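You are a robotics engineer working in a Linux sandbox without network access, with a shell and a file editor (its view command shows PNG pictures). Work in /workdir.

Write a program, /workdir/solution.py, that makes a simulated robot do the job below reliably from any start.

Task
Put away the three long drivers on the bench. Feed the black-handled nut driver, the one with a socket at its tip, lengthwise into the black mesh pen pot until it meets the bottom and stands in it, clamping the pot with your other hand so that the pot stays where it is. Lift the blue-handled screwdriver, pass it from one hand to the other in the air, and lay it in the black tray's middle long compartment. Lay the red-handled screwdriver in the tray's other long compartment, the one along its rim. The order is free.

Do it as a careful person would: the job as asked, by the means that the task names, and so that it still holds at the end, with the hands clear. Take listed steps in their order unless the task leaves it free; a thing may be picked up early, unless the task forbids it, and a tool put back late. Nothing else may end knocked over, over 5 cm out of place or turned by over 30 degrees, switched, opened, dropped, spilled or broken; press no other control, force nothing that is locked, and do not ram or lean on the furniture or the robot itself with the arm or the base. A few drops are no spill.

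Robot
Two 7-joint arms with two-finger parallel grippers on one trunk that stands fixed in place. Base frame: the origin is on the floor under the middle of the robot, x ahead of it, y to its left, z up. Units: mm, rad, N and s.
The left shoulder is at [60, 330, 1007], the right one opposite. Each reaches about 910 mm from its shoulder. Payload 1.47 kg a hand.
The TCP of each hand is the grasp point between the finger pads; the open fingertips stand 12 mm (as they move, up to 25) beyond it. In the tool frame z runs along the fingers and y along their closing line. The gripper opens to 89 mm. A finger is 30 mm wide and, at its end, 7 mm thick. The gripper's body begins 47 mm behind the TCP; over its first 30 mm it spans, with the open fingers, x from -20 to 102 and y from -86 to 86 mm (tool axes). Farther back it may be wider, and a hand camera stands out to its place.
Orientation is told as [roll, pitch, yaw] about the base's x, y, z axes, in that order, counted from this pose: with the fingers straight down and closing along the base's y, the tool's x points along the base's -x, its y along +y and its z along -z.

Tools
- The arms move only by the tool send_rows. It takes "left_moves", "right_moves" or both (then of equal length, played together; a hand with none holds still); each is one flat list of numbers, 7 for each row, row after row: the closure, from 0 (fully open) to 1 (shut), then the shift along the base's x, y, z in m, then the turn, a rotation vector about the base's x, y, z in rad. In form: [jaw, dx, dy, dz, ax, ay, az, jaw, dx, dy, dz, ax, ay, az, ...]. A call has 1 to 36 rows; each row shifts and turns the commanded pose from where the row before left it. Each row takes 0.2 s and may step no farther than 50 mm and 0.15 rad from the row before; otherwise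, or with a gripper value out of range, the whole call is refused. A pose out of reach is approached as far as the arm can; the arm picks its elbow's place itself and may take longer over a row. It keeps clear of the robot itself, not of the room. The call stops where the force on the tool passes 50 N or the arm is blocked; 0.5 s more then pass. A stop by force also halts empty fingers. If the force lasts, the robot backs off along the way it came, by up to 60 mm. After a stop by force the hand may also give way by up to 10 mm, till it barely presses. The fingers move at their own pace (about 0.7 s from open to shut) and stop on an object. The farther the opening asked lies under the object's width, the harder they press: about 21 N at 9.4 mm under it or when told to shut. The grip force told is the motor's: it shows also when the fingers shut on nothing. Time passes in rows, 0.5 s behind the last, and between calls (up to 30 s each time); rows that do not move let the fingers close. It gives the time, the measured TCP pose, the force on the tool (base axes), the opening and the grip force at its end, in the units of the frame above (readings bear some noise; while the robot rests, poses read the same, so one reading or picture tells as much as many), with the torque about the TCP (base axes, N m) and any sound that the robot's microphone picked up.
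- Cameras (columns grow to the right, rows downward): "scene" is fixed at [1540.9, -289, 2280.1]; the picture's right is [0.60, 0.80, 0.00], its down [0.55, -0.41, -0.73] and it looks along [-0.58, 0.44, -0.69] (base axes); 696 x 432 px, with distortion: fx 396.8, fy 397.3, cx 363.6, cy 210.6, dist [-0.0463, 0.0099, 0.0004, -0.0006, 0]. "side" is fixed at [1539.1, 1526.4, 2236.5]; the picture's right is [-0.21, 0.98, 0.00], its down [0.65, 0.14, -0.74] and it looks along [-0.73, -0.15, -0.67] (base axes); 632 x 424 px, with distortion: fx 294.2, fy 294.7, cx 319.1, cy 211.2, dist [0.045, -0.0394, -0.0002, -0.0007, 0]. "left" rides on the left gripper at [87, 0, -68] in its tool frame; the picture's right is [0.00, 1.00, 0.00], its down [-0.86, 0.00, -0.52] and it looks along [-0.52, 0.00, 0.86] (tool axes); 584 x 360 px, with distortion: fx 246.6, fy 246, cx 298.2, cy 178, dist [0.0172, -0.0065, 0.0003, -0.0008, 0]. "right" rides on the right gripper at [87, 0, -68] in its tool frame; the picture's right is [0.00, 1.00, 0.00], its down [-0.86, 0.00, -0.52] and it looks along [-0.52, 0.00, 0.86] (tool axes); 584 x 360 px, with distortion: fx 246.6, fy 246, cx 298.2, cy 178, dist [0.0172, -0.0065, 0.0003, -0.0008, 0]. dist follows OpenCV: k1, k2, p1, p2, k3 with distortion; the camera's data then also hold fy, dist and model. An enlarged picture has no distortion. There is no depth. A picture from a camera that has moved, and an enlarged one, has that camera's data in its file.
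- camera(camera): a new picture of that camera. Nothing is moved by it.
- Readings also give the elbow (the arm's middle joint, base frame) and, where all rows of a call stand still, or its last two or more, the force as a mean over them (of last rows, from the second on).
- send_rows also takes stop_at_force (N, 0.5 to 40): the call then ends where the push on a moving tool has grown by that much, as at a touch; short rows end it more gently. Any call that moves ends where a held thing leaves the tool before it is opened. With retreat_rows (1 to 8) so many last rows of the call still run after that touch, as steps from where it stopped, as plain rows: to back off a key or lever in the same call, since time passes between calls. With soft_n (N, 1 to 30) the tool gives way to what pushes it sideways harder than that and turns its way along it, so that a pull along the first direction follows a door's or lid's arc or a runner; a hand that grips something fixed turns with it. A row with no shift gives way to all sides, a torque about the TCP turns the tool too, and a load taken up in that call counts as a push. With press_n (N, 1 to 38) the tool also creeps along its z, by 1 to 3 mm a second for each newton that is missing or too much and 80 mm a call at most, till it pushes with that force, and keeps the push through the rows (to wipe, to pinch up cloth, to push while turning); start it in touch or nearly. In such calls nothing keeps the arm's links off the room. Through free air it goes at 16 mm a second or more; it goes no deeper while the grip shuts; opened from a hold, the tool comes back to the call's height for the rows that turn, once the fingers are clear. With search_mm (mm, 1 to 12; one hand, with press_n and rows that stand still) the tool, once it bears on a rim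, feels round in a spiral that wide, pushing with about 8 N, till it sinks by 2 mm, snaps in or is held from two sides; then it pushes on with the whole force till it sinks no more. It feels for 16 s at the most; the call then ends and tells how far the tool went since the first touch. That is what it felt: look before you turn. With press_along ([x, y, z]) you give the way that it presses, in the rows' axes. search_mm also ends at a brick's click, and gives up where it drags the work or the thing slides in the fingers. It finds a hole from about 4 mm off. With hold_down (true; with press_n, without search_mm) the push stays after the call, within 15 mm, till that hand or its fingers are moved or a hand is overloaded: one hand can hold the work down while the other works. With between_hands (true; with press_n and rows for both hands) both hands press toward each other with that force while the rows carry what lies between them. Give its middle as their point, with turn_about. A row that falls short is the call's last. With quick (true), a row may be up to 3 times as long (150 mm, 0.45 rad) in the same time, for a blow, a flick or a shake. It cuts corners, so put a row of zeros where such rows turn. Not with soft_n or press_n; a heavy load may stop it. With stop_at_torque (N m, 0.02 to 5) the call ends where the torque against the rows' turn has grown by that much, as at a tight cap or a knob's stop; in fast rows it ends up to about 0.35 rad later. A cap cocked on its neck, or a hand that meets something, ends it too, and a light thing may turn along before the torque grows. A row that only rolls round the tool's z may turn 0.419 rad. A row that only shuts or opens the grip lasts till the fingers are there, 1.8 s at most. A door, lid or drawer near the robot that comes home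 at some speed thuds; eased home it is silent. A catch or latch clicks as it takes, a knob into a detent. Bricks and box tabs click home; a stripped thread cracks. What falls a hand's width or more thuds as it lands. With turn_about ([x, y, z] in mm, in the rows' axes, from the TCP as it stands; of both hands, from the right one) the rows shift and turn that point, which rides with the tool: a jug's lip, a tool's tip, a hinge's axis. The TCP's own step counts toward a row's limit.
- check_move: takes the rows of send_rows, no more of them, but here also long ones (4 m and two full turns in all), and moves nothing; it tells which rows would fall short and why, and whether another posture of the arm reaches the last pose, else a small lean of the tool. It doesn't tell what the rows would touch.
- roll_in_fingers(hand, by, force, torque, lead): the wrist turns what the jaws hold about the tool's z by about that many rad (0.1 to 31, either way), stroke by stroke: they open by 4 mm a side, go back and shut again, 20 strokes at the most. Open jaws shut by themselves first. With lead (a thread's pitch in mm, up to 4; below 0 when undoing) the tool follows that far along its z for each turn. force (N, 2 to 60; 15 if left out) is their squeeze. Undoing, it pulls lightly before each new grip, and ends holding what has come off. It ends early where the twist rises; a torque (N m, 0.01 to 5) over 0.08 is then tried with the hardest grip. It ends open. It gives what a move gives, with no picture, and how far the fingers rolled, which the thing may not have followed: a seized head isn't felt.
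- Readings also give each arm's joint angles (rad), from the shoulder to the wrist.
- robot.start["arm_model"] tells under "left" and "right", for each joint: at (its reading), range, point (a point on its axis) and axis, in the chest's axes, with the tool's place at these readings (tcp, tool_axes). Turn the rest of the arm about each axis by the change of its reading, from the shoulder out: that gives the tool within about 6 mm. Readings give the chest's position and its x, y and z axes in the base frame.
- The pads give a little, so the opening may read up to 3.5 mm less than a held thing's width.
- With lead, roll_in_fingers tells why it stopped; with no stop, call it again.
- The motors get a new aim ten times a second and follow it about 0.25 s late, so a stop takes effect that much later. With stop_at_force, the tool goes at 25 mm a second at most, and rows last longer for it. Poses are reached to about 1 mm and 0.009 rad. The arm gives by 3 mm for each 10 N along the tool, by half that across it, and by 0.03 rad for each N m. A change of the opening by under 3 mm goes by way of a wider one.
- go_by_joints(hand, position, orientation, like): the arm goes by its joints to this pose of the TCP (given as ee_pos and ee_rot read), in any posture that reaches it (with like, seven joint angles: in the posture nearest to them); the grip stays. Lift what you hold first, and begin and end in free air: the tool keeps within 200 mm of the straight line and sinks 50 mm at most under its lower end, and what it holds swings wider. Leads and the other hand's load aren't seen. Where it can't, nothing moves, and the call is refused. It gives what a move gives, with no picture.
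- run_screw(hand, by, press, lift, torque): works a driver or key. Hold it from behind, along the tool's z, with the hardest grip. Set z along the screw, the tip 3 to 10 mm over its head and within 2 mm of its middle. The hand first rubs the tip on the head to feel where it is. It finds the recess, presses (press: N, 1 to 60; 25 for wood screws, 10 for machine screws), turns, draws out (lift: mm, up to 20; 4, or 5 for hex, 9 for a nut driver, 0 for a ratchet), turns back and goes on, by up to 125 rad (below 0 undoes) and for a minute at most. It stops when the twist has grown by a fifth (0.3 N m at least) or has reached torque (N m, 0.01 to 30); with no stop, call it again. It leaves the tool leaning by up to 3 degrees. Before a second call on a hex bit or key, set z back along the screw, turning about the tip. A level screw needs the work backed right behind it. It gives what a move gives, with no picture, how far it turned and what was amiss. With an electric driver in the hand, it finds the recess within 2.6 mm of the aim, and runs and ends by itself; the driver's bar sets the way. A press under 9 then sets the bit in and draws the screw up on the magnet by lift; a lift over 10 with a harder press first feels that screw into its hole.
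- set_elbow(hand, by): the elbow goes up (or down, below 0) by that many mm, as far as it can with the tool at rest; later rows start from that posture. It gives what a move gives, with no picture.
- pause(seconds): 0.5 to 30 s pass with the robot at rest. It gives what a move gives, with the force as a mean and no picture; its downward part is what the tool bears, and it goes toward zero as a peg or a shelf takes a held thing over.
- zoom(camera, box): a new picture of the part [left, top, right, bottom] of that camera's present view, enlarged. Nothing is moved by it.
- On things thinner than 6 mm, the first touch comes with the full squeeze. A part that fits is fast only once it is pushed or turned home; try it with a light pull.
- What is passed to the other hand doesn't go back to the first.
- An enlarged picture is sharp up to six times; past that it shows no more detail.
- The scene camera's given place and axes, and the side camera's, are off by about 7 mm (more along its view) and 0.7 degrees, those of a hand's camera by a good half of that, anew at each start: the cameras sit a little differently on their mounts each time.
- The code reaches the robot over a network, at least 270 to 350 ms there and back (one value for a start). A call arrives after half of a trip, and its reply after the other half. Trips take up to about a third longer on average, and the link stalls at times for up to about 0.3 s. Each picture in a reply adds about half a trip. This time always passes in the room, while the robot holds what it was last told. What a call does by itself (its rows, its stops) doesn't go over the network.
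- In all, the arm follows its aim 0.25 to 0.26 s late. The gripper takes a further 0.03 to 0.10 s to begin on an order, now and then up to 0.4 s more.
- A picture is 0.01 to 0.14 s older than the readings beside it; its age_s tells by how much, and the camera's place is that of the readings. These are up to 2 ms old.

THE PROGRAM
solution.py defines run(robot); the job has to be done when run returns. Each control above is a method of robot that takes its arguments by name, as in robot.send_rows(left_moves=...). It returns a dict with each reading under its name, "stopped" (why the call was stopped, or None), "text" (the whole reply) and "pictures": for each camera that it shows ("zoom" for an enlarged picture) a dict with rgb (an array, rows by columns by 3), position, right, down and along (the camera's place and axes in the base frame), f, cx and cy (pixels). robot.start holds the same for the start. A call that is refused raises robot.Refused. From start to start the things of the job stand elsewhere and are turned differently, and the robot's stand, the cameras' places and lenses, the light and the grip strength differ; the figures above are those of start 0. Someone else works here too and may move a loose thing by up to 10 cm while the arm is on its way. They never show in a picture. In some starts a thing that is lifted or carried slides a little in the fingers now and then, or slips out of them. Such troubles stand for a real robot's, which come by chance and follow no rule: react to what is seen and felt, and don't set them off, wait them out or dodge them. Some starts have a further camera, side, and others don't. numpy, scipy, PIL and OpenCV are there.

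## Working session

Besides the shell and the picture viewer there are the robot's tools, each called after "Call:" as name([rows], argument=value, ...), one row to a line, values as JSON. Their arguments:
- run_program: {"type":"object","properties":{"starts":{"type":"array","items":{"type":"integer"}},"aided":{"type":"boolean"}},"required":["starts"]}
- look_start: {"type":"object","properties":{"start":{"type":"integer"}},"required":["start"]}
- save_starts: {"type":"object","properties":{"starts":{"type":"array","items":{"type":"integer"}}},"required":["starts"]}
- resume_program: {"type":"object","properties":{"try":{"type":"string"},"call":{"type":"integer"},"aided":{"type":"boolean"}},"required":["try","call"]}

Start 0 reads:
time: 0.0
left_ee_pos: [375.6, 111.3, 1119.1]
left_ee_rot: [0.0, 0.0, 0.0]
left_contact_force: [-0.9, 0.2, 0.7]
left_torque: [0.02, 0.0, 0.02]
left_width: 88.9
left_grip_force: 0.0
left_joint angles: [0.693, -0.305, -0.07, 1.915, -0.021, 1.531, -2.515]
left_elbow: [35.7, 356.3, 1302.7]
right_ee_pos: [340.6, -193.4, 1110.7]
right_ee_rot: [0.0, 0.0, 0.0]
right_contact_force: [-0.2, 0.0, -0.3]
right_torque: [0.0, 0.06, -0.03]
right_width: 88.9
right_grip_force: 0.1
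right_joint angles: [1.094, -0.625, -0.429, 2.122, -0.246, 1.599, -2.409]
right_elbow: [17.9, -457.1, 1272.5]
chest position: [-0.1, -0.0, 1007.0]
chest axes: [[1.0, 0.0, 0.0], [0.0, 1.0, 0.0], [0.0, 0.0, 1.0]]
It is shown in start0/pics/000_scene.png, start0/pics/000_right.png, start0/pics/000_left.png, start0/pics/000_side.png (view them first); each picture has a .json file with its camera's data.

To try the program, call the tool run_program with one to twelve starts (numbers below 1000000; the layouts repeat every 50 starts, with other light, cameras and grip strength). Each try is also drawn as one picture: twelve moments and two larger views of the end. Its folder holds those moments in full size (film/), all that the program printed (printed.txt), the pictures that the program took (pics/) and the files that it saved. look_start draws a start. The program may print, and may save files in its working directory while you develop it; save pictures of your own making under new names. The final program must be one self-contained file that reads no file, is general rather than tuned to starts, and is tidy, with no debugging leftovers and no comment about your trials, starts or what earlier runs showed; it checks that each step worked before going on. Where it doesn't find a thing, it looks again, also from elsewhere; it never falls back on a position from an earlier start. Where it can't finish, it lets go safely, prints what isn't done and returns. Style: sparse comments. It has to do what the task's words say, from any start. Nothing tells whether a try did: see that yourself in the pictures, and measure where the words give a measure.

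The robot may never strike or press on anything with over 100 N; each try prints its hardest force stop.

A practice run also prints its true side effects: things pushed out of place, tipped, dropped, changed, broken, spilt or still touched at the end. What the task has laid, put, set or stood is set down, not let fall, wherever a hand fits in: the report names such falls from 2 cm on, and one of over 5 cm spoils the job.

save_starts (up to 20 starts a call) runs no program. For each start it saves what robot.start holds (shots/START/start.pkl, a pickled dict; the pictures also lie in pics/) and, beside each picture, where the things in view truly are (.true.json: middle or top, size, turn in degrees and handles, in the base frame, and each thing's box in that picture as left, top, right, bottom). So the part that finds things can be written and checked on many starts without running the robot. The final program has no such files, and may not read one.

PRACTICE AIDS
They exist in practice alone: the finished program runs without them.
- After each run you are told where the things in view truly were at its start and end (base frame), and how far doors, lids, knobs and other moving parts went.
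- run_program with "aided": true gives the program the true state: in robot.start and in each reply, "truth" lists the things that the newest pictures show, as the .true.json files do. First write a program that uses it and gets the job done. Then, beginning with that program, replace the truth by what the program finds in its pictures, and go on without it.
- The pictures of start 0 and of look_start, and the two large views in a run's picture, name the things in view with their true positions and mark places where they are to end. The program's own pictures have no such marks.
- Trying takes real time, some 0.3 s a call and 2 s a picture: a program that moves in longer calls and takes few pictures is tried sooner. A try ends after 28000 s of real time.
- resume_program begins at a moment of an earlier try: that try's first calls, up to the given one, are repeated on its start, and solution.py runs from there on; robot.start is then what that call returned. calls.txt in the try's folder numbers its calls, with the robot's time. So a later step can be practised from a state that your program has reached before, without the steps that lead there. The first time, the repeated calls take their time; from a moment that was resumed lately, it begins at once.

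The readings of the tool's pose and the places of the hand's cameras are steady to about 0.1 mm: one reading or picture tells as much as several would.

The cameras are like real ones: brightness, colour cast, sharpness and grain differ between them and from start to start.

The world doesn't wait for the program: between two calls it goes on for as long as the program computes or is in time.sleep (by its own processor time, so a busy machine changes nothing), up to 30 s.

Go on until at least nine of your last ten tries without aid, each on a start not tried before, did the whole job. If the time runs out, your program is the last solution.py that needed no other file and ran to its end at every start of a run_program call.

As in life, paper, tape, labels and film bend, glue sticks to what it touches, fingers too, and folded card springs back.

```bash
cd /workdir; ls -laR . | head -50; nproc; free -g; python3 -V; python3 -c "import cv2, scipy, numpy; print(cv2.__version__, scipy.__version__, numpy.__version__)"; pip list 2>/dev/null
```

```text
.:
total 16
drwxr-xr-x  4 agent agent 4096 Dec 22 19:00 .
drwxr-xr-x 22 root  root  4096 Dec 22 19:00 ..
drwxr-xr-x  2 agent agent 4096 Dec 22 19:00 pics
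drwxr-xr-x  3 agent agent 4096 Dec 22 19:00 start0

./pics:
total 8
drwxr-xr-x 2 agent agent 4096 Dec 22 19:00 .
drwxr-xr-x 4 agent agent 4096 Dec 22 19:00 ..

./start0:
total 12
drwxr-xr-x 3 agent agent 4096 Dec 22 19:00 .
drwxr-xr-x 4 agent agent 4096 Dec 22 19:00 ..
drwxr-xr-x 2 agent agent 4096 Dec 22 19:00 pics

./start0/pics:
total 1380
drwxr-xr-x 2 agent agent   4096 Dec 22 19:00 .
drwxr-xr-x 3 agent agent   4096 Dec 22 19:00 ..
-rw-r--r-- 1 agent agent    274 Jan  1  1970 000_left.json
-rw-r--r-- 1 agent agent 280345 Jan  1  1970 000_left.png
-rw-r--r-- 1 agent agent    271 Jan  1  1970 000_right.json
-rw-r--r-- 1 agent agent 255318 Jan  1  1970 000_right.png
-rw-r--r-- 1 agent agent    275 Jan  1  1970 000_scene.json
-rw-r--r-- 1 agent agent 449188 Jan  1  1970 000_scene.png
-rw-r--r-- 1 agent agent    276 Jan  1  1970 000_side.json
-rw-r--r-- 1 agent agent 394623 Jan  1  1970 000_side.png
2
               total        used        free      shared  buff/cache   available
Mem:               3           0           3           0           0           3
Swap:              0           0           0
Python 3.13.15
4.12.0 1.16.1 2.3.5
```

View /workdir/start0/pics/000_scene.png

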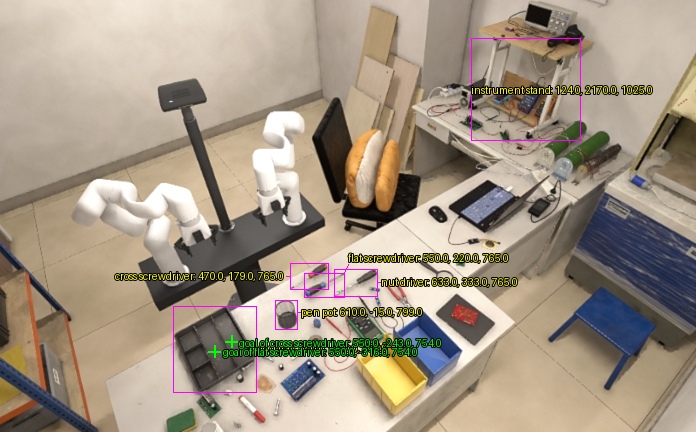

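View /workdir/start0/pics/000_right.png

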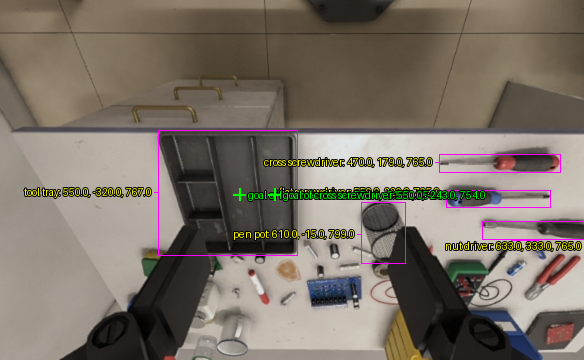

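View /workdir/start0/pics/000_left.png

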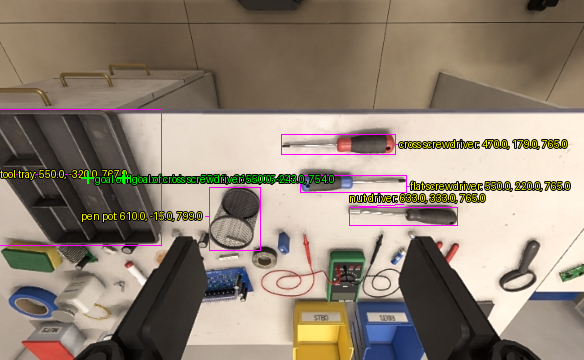

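View /workdir/start0/pics/000_side.png

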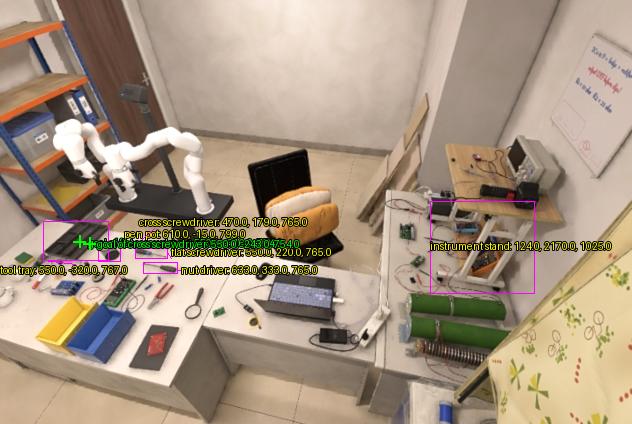

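Call:
save_starts(starts=[0,1,2,3,4,5,6,7,8,9,10,11,12,13,14,15,16,17,18,19])

```text
shots/0: start.pkl, pics/000_scene.true.json, pics/000_right.true.json, pics/000_left.true.json, pics/000_side.true.json
shots/1: start.pkl, pics/000_scene.true.json, pics/000_right.true.json, pics/000_left.true.json, pics/000_side.true.json
shots/2: start.pkl, pics/000_scene.true.json, pics/000_right.true.json, pics/000_left.true.json, pics/000_side.true.json
shots/3: start.pkl, pics/000_scene.true.json, pics/000_right.true.json, pics/000_left.true.json, pics/000_side.true.json
shots/4: start.pkl, pics/000_scene.true.json, pics/000_right.true.json, pics/000_left.true.json, pics/000_side.true.json
shots/5: start.pkl, pics/000_scene.true.json, pics/000_right.true.json, pics/000_left.true.json, pics/000_side.true.json
shots/6: start.pkl, pics/000_scene.true.json, pics/000_right.true.json, pics/000_left.true.json, pics/000_side.true.json
shots/7: start.pkl, pics/000_scene.true.json, pics/000_right.true.json, pics/000_left.true.json, pics/000_side.true.json
shots/8: start.pkl, pics/000_scene.true.json, pics/000_right.true.json, pics/000_left.true.json, pics/000_side.true.json
shots/9: start.pkl, pics/000_scene.true.json, pics/000_right.true.json, pics/000_left.true.json, pics/000_side.true.json
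shots/10: start.pkl, pics/000_scene.true.json, pics/000_right.true.json, pics/000_left.true.json, pics/000_side.true.json
shots/11: start.pkl, pics/000_scene.true.json, pics/000_right.true.json, pics/000_left.true.json, pics/000_side.true.json
shots/12: start.pkl, pics/000_scene.true.json, pics/000_right.true.json, pics/000_left.true.json, pics/000_side.true.json
shots/13: start.pkl, pics/000_scene.true.json, pics/000_right.true.json, pics/000_left.true.json, pics/000_side.true.json
shots/14: start.pkl, pics/000_scene.true.json, pics/000_right.true.json, pics/000_left.true.json, pics/000_side.true.json
shots/15: start.pkl, pics/000_scene.true.json, pics/000_right.true.json, pics/000_left.true.json, pics/000_side.true.json
shots/16: start.pkl, pics/000_scene.true.json, pics/000_right.true.json, pics/000_left.true.json, pics/000_side.true.json
shots/17: start.pkl, pics/000_scene.true.json, pics/000_right.true.json, pics/000_left.true.json, pics/000_side.true.json
shots/18: start.pkl, pics/000_scene.true.json, pics/000_right.true.json, pics/000_left.true.json, pics/000_side.true.json
shots/19: start.pkl, pics/000_scene.true.json, pics/000_right.true.json, pics/000_left.true.json, pics/000_side.true.json
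```

```bash
cd /workdir; cat start0/pics/*.json; ls; pip list 2>/dev/null; python3 -c "import matplotlib" ; python3 -c "import sklearn"; python3 -c "import torch"; which gcc g++
```

```text
{"position": [288.1, 111.5, 1186.3], "right": [0.0018, 1.0, -0.0002], "down": [0.8557, -0.0015, 0.5175], "along": [0.5175, -0.0011, -0.8557], "f": 246.6, "cx": 298.2, "cy": 178.0, "fy": 246.0, "dist": [0.0172, -0.0065, 0.0003, -0.0008, 0], "model": "radial", "age_s": 0.017}{"position": [254.0, -193.1, 1178.5], "right": [0.0016, 1.0, 0.0], "down": [0.8556, -0.0014, 0.5176], "along": [0.5176, -0.0009, -0.8556], "f": 246.6, "cx": 298.2, "cy": 178.0, "fy": 246.0, "dist": [0.0172, -0.0065, 0.0003, -0.0008, 0], "model": "radial", "age_s": 0.049}{"position": [1540.9, -289.0, 2280.1], "right": [0.5975, 0.8019, 0.0], "down": [0.5495, -0.4094, -0.7283], "along": [-0.584, 0.4352, -0.6852], "f": 396.8, "cx": 363.6, "cy": 210.6, "fy": 397.3, "dist": [-0.0463, 0.0099, 0.0004, -0.0006, 0], "model": "radial", "age_s": 0.037}{"position": [1539.1, 1526.4, 2236.5], "right": [-0.2066, 0.9784, 0.0], "down": [0.6532, 0.138, -0.7445], "along": [-0.7284, -0.1538, -0.6676], "f": 294.2, "cx": 319.1, "cy": 211.2, "fy": 294.7, "dist": [0.045, -0.0394, -0.0002, -0.0007, 0], "model": "radial", "age_s": 0.047}pics
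shots
start0Traceback (most recent call last):
  File "<string>", line 1, in <module>
    import matplotlib
ModuleNotFoundError: No module named 'matplotlib'
Traceback (most recent call last):
  File "<string>", line 1, in <module>
    import sklearn
ModuleNotFoundError: No module named 'sklearn'
Traceback (most recent call last):
  File "<string>", line 1, in <module>
    import torch
ModuleNotFoundError: No module named 'torch'
which: no gcc in (/usr/local/sbin:/usr/local/bin:/usr/sbin:/usr/bin:/sbin:/bin)
which: no g++ in (/usr/local/sbin:/usr/local/bin:/usr/sbin:/usr/bin:/sbin:/bin)
```

Call:
save_starts(starts=[20,21,22,23,24,25,26,27,28,29,30,31,32,33,34,35,36,37,38,39])

```text
shots/20: start.pkl, pics/000_scene.true.json, pics/000_right.true.json, pics/000_left.true.json, pics/000_side.true.json
shots/21: start.pkl, pics/000_scene.true.json, pics/000_right.true.json, pics/000_left.true.json, pics/000_side.true.json
shots/22: start.pkl, pics/000_scene.true.json, pics/000_right.true.json, pics/000_left.true.json, pics/000_side.true.json
shots/23: start.pkl, pics/000_scene.true.json, pics/000_right.true.json, pics/000_left.true.json, pics/000_side.true.json
shots/24: start.pkl, pics/000_scene.true.json, pics/000_right.true.json, pics/000_left.true.json, pics/000_side.true.json
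shots/25: start.pkl, pics/000_scene.true.json, pics/000_right.true.json, pics/000_left.true.json, pics/000_side.true.json
shots/26: start.pkl, pics/000_scene.true.json, pics/000_right.true.json, pics/000_left.true.json, pics/000_side.true.json
shots/27: start.pkl, pics/000_scene.true.json, pics/000_right.true.json, pics/000_left.true.json, pics/000_side.true.json
shots/28: start.pkl, pics/000_scene.true.json, pics/000_right.true.json, pics/000_left.true.json, pics/000_side.true.json
shots/29: start.pkl, pics/000_scene.true.json, pics/000_right.true.json, pics/000_left.true.json, pics/000_side.true.json
shots/30: start.pkl, pics/000_scene.true.json, pics/000_right.true.json, pics/000_left.true.json, pics/000_side.true.json
shots/31: start.pkl, pics/000_scene.true.json, pics/000_right.true.json, pics/000_left.true.json, pics/000_side.true.json
shots/32: start.pkl, pics/000_scene.true.json, pics/000_right.true.json, pics/000_left.true.json, pics/000_side.true.json
shots/33: start.pkl, pics/000_scene.true.json, pics/000_right.true.json, pics/000_left.true.json, pics/000_side.true.json
shots/34: start.pkl, pics/000_scene.true.json, pics/000_right.true.json, pics/000_left.true.json, pics/000_side.true.json
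shots/35: start.pkl, pics/000_scene.true.json, pics/000_right.true.json, pics/000_left.true.json, pics/000_side.true.json
shots/36: start.pkl, pics/000_scene.true.json, pics/000_right.true.json, pics/000_left.true.json, pics/000_side.true.json
shots/37: start.pkl, pics/000_scene.true.json, pics/000_right.true.json, pics/000_left.true.json, pics/000_side.true.json
shots/38: start.pkl, pics/000_scene.true.json, pics/000_right.true.json, pics/000_left.true.json, pics/000_side.true.json
shots/39: start.pkl, pics/000_scene.true.json, pics/000_right.true.json, pics/000_left.true.json, pics/000_side.true.json
```

```bash
cd /workdir; ls shots/0 shots/0/pics; cat shots/0/pics/000_left.true.json; echo; cat shots/0/pics/000_scene.true.json; python3 -c "
import pickle
d=pickle.load(open('shots/0/start.pkl','rb'))
for k,v in d.items():
    if k=='pictures':
        for c,p in v.items(): print(c,{a:(b if a!='rgb' else b.shape) for a,b in p.items()})
    else: print(k,':',v)
"
```

```text
shots/0:
pics
start.pkl

shots/0/pics:
000_left.json
000_left.png
000_left.true.json
000_right.json
000_right.png
000_right.true.json
000_scene.json
000_scene.png
000_scene.true.json
000_side.json
000_side.png
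000_side.true.json
{"time_s": 0.0, "things": [{"name": "pen pot", "centre": [610.0, -15.0, 799.0], "size": [80.0, 80.0, 98.0], "yaw": 78.0, "tilt": 0, "foot_top_z": [750.0, 848.0], "box": [209, 187, 260, 250]}, {"name": "nut driver", "centre": [633.0, 333.0, 765.0], "size": [229.0, 34.0, 30.0], "yaw": -93.0, "tilt": 0, "foot_top_z": [750.0, 780.0], "handles": [[637.0, 401.0, 765.0]], "box": [349, 207, 457, 225]}, {"name": "instrument stand", "centre": [124.0, 2170.0, 1025.0], "size": [550.0, 360.0, 550.0], "yaw": 0.0, "tilt": 0, "foot_top_z": [750.0, 1300.0]}, {"name": "flat screwdriver", "centre": [550.0, 220.0, 765.0], "size": [214.0, 34.0, 31.0], "yaw": 90.0, "tilt": 0, "foot_top_z": [750.0, 781.0], "handles": [[550.0, 160.0, 765.0]], "box": [300, 175, 406, 192]}, {"name": "tool tray", "top": [550.0, -316.0, 754.0], "size": [272.0, 67.0], "yaw": 0.0}, {"name": "cross screwdriver", "centre": [470.0, 179.0, 765.0], "size": [204.0, 34.0, 31.0], "yaw": -87.0, "tilt": 0, "foot_top_z": [750.0, 781.0], "handles": [[467.0, 235.0, 765.0]], "box": [281, 134, 395, 154]}, {"name": "tool tray", "top": [550.0, -243.0, 754.0], "size": [272.0, 58.0], "yaw": 0.0}, {"name": "tool tray", "centre": [550.0, -320.0, 767.0], "size": [300.0, 240.0, 35.0], "yaw": 0.0, "tilt": 0, "foot_top_z": [750.0, 785.0], "box": [-1, 109, 161, 245]}]}
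{"time_s": 0.0, "things": [{"name": "pen pot", "centre": [610.0, -15.0, 799.0], "size": [80.0, 80.0, 98.0], "yaw": 78.0, "tilt": 0, "foot_top_z": [750.0, 848.0], "box": [275, 300, 297, 329]}, {"name": "nut driver", "centre": [633.0, 333.0, 765.0], "size": [229.0, 34.0, 30.0], "yaw": -93.0, "tilt": 0, "foot_top_z": [750.0, 780.0], "handles": [[637.0, 401.0, 765.0]], "box": [334, 269, 377, 296]}, {"name": "instrument stand", "centre": [124.0, 2170.0, 1025.0], "size": [550.0, 360.0, 550.0], "yaw": 0.0, "tilt": 0, "foot_top_z": [750.0, 1300.0], "box": [471, 38, 580, 140]}, {"name": "flat screwdriver", "centre": [550.0, 220.0, 765.0], "size": [214.0, 34.0, 31.0], "yaw": 90.0, "tilt": 0, "foot_top_z": [750.0, 781.0], "handles": [[550.0, 160.0, 765.0]], "box": [304, 273, 344, 297]}, {"name": "tool tray", "top": [550.0, -316.0, 754.0], "size": [272.0, 67.0], "yaw": 0.0}, {"name": "cross screwdriver", "centre": [470.0, 179.0, 765.0], "size": [204.0, 34.0, 31.0], "yaw": -87.0, "tilt": 0, "foot_top_z": [750.0, 781.0], "handles": [[467.0, 235.0, 765.0]], "box": [290, 263, 328, 289]}, {"name": "tool tray", "top": [550.0, -243.0, 754.0], "size": [272.0, 58.0], "yaw": 0.0}, {"name": "tool tray", "centre": [550.0, -320.0, 767.0], "size": [300.0, 240.0, 35.0], "yaw": 0.0, "tilt": 0, "foot_top_z": [750.0, 785.0], "box": [173, 306, 256, 392]}]}stopped : None
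text : time: 0.0
left_ee_pos: [375.6, 111.3, 1119.1]
left_ee_rot: [0.0, 0.0, 0.0]
left_contact_force: [-0.9, 0.2, 0.7]
left_torque: [0.02, 0.0, 0.02]
left_width: 88.9
left_grip_force: 0.0
left_joint angles: [0.693, -0.305, -0.07, 1.915, -0.021, 1.531, -2.515]
left_elbow: [35.7, 356.3, 1302.7]
right_ee_pos: [340.6, -193.4, 1110.7]
right_ee_rot: [0.0, 0.0, 0.0]
right_contact_force: [-0.2, 0.0, -0.3]
right_torque: [0.0, 0.06, -0.03]
right_width: 88.9
right_grip_force: 0.1
right_joint angles: [1.094, -0.625, -0.429, 2.122, -0.246, 1.599, -2.409]
right_elbow: [17.9, -457.1, 1272.5]
chest position: [-0.1, -0.0, 1007.0]
chest axes: [[1.0, 0.0, 0.0], [0.0, 1.0, 0.0], [0.0, 0.0, 1.0]]
time : 0.0
left_ee_pos : [375.6, 111.3, 1119.1]
left_ee_rot : [0.0, 0.0, 0.0]
left_contact_force : [-0.9, 0.2, 0.7]
left_torque : [0.02, 0.0, 0.02]
left_width : 88.9
left_grip_force : 0.0
left_joint angles : [0.693, -0.305, -0.07, 1.915, -0.021, 1.531, -2.515]
left_elbow : [35.7, 356.3, 1302.7]
right_ee_pos : [340.6, -193.4, 1110.7]
right_ee_rot : [0.0, 0.0, 0.0]
right_contact_force : [-0.2, 0.0, -0.3]
right_torque : [0.0, 0.06, -0.03]
right_width : 88.9
right_grip_force : 0.1
right_joint angles : [1.094, -0.625, -0.429, 2.122, -0.246, 1.599, -2.409]
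right_elbow : [17.9, -457.1, 1272.5]
chest position : [-0.1, -0.0, 1007.0]
chest axes : [[1.0, 0.0, 0.0], [0.0, 1.0, 0.0], [0.0, 0.0, 1.0]]
scene {'position': array([1540.9, -289. , 2280.1]), 'right': array([0.5975, 0.8019, 0.    ]), 'down': array([ 0.5495, -0.4094, -0.7283]), 'along': array([-0.584 ,  0.4352, -0.6852]), 'f': 396.8, 'cx': 363.6, 'cy': 210.6, 'fy': 397.3, 'dist': array([-0.0463,  0.0099,  0.0004, -0.0006,  0.    ]), 'model': 'radial', 'age_s': 0.037, 'rgb': (432, 696, 3)}
right {'position': array([ 254. , -193.1, 1178.5]), 'right': array([0.0016, 1.    , 0.    ]), 'down': array([ 0.8556, -0.0014,  0.5176]), 'along': array([ 0.5176, -0.0009, -0.8556]), 'f': 246.6, 'cx': 298.2, 'cy': 178.0, 'fy': 246.0, 'dist': array([ 0.0172, -0.0065,  0.0003, -0.0008,  0.    ]), 'model': 'radial', 'age_s': 0.049, 'rgb': (360, 584, 3)}
left {'position': array([ 288.1,  111.5, 1186.3]), 'right': array([ 1.8e-03,  1.0e+00, -2.0e-04]), 'down': array([ 0.8557, -0.0015,  0.5175]), 'along': array([ 0.5175, -0.0011, -0.8557]), 'f': 246.6, 'cx': 298.2, 'cy': 178.0, 'fy': 246.0, 'dist': array([ 0.0172, -0.0065,  0.0003, -0.0008,  0.    ]), 'model': 'radial', 'age_s': 0.017, 'rgb': (360, 584, 3)}
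side {'position': array([1539.1, 1526.4, 2236.5]), 'right': array([-0.2066,  0.9784,  0.    ]), 'down': array([ 0.6532,  0.138 , -0.7445]), 'along': array([-0.7284, -0.1538, -0.6676]), 'f': 294.2, 'cx': 319.1, 'cy': 211.2, 'fy': 294.7, 'dist': array([ 0.045 , -0.0394, -0.0002, -0.0007,  0.    ]), 'model': 'radial', 'age_s': 0.047, 'rgb': (424, 632, 3)}
arm_model : {'left': {'at': [0.6922, -0.30491, -0.06981, 1.91515, -0.02094, 1.53065, -2.51537], 'range': [[-3.05433, 3.05433], [-2.02458, 2.05949], [-3.05433, 3.05433], [-0.05236, 3.15905], [-3.05433, 3.05433], [-1.65806, 3.10669], [-3.05433, 3.05433]], 'point': [[60.0, 330.0, 0.0], [60.0, 330.0, 0.0], [-7.7, 386.1, 279.5], [33.1, 357.1, 295.2], [313.8, 156.0, 358.9], [313.8, 156.0, 358.9], [375.4, 111.4, 261.9]], 'axis': [[0.0, 0.0, -1.0], [0.6382, 0.7699, 0.0], [0.2311, -0.1916, -0.9539], [0.5853, 0.8105, -0.021], [-0.8095, 0.5857, 0.0401], [0.5862, 0.8102, 0.0], [0.0, 0.0, 1.0]], 'slides': [False, False, False, False, False, False, False], 'tcp': [375.4, 111.4, 112.1], 'tool_axes': [[-1.0, 0.0001, 0.0], [0.0001, 1.0, 0.0], [0.0, 0.0, -1.0]]}, 'right': {'at': [1.09519, -0.62518, -0.42848, 2.12215, -0.24574, 1.59942, -2.40838], 'range': [[-3.05433, 3.05433], [-2.02458, 2.05949], [-3.05433, 3.05433], [-0.05236, 3.15905], [-3.05433, 3.05433], [-1.65806, 3.10669], [-3.05433, 3.05433]], 'point': [[60.0, -330.0, 0.0], [60.0, -330.0, 0.0], [-18.5, -482.4, 237.6], [18.6, -458.0, 265.5], [284.0, -244.3, 350.5], [284.0, -244.3, 350.5], [340.5, -193.5, 253.5]], 'axis': [[0.0, 0.0, 1.0], [-0.889, 0.4579, 0.0], [-0.268, -0.5202, 0.8109], [-0.6543, 0.7161, 0.2432], [0.7427, 0.669, 0.0286], [-0.6692, 0.743, -0.0001], [0.0001, 0.0, -1.0]], 'slides': [False, False, False, False, False, False, False], 'tcp': [340.5, -193.5, 103.7], 'tool_axes':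 [[-1.0, 0.0001, -0.0001], [0.0001, 1.0, 0.0], [0.0001, 0.0, -1.0]]}}
```

Call:
save_starts(starts=[40,41,42,43,44,45,46,47,48,49])

```text
shots/40: start.pkl, pics/000_scene.true.json, pics/000_right.true.json, pics/000_left.true.json, pics/000_side.true.json
shots/41: start.pkl, pics/000_scene.true.json, pics/000_right.true.json, pics/000_left.true.json, pics/000_side.true.json
shots/42: start.pkl, pics/000_scene.true.json, pics/000_right.true.json, pics/000_left.true.json, pics/000_side.true.json
shots/43: start.pkl, pics/000_scene.true.json, pics/000_right.true.json, pics/000_left.true.json, pics/000_side.true.json
shots/44: start.pkl, pics/000_scene.true.json, pics/000_right.true.json, pics/000_left.true.json, pics/000_side.true.json
shots/45: start.pkl, pics/000_scene.true.json, pics/000_right.true.json, pics/000_left.true.json, pics/000_side.true.json
shots/46: start.pkl, pics/000_scene.true.json, pics/000_right.true.json, pics/000_left.true.json, pics/000_side.true.json
shots/47: start.pkl, pics/000_scene.true.json, pics/000_right.true.json, pics/000_left.true.json, pics/000_side.true.json
shots/48: start.pkl, pics/000_scene.true.json, pics/000_right.true.json, pics/000_left.true.json, pics/000_side.true.json
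shots/49: start.pkl, pics/000_scene.true.json, pics/000_right.true.json, pics/000_left.true.json, pics/000_side.true.json
```

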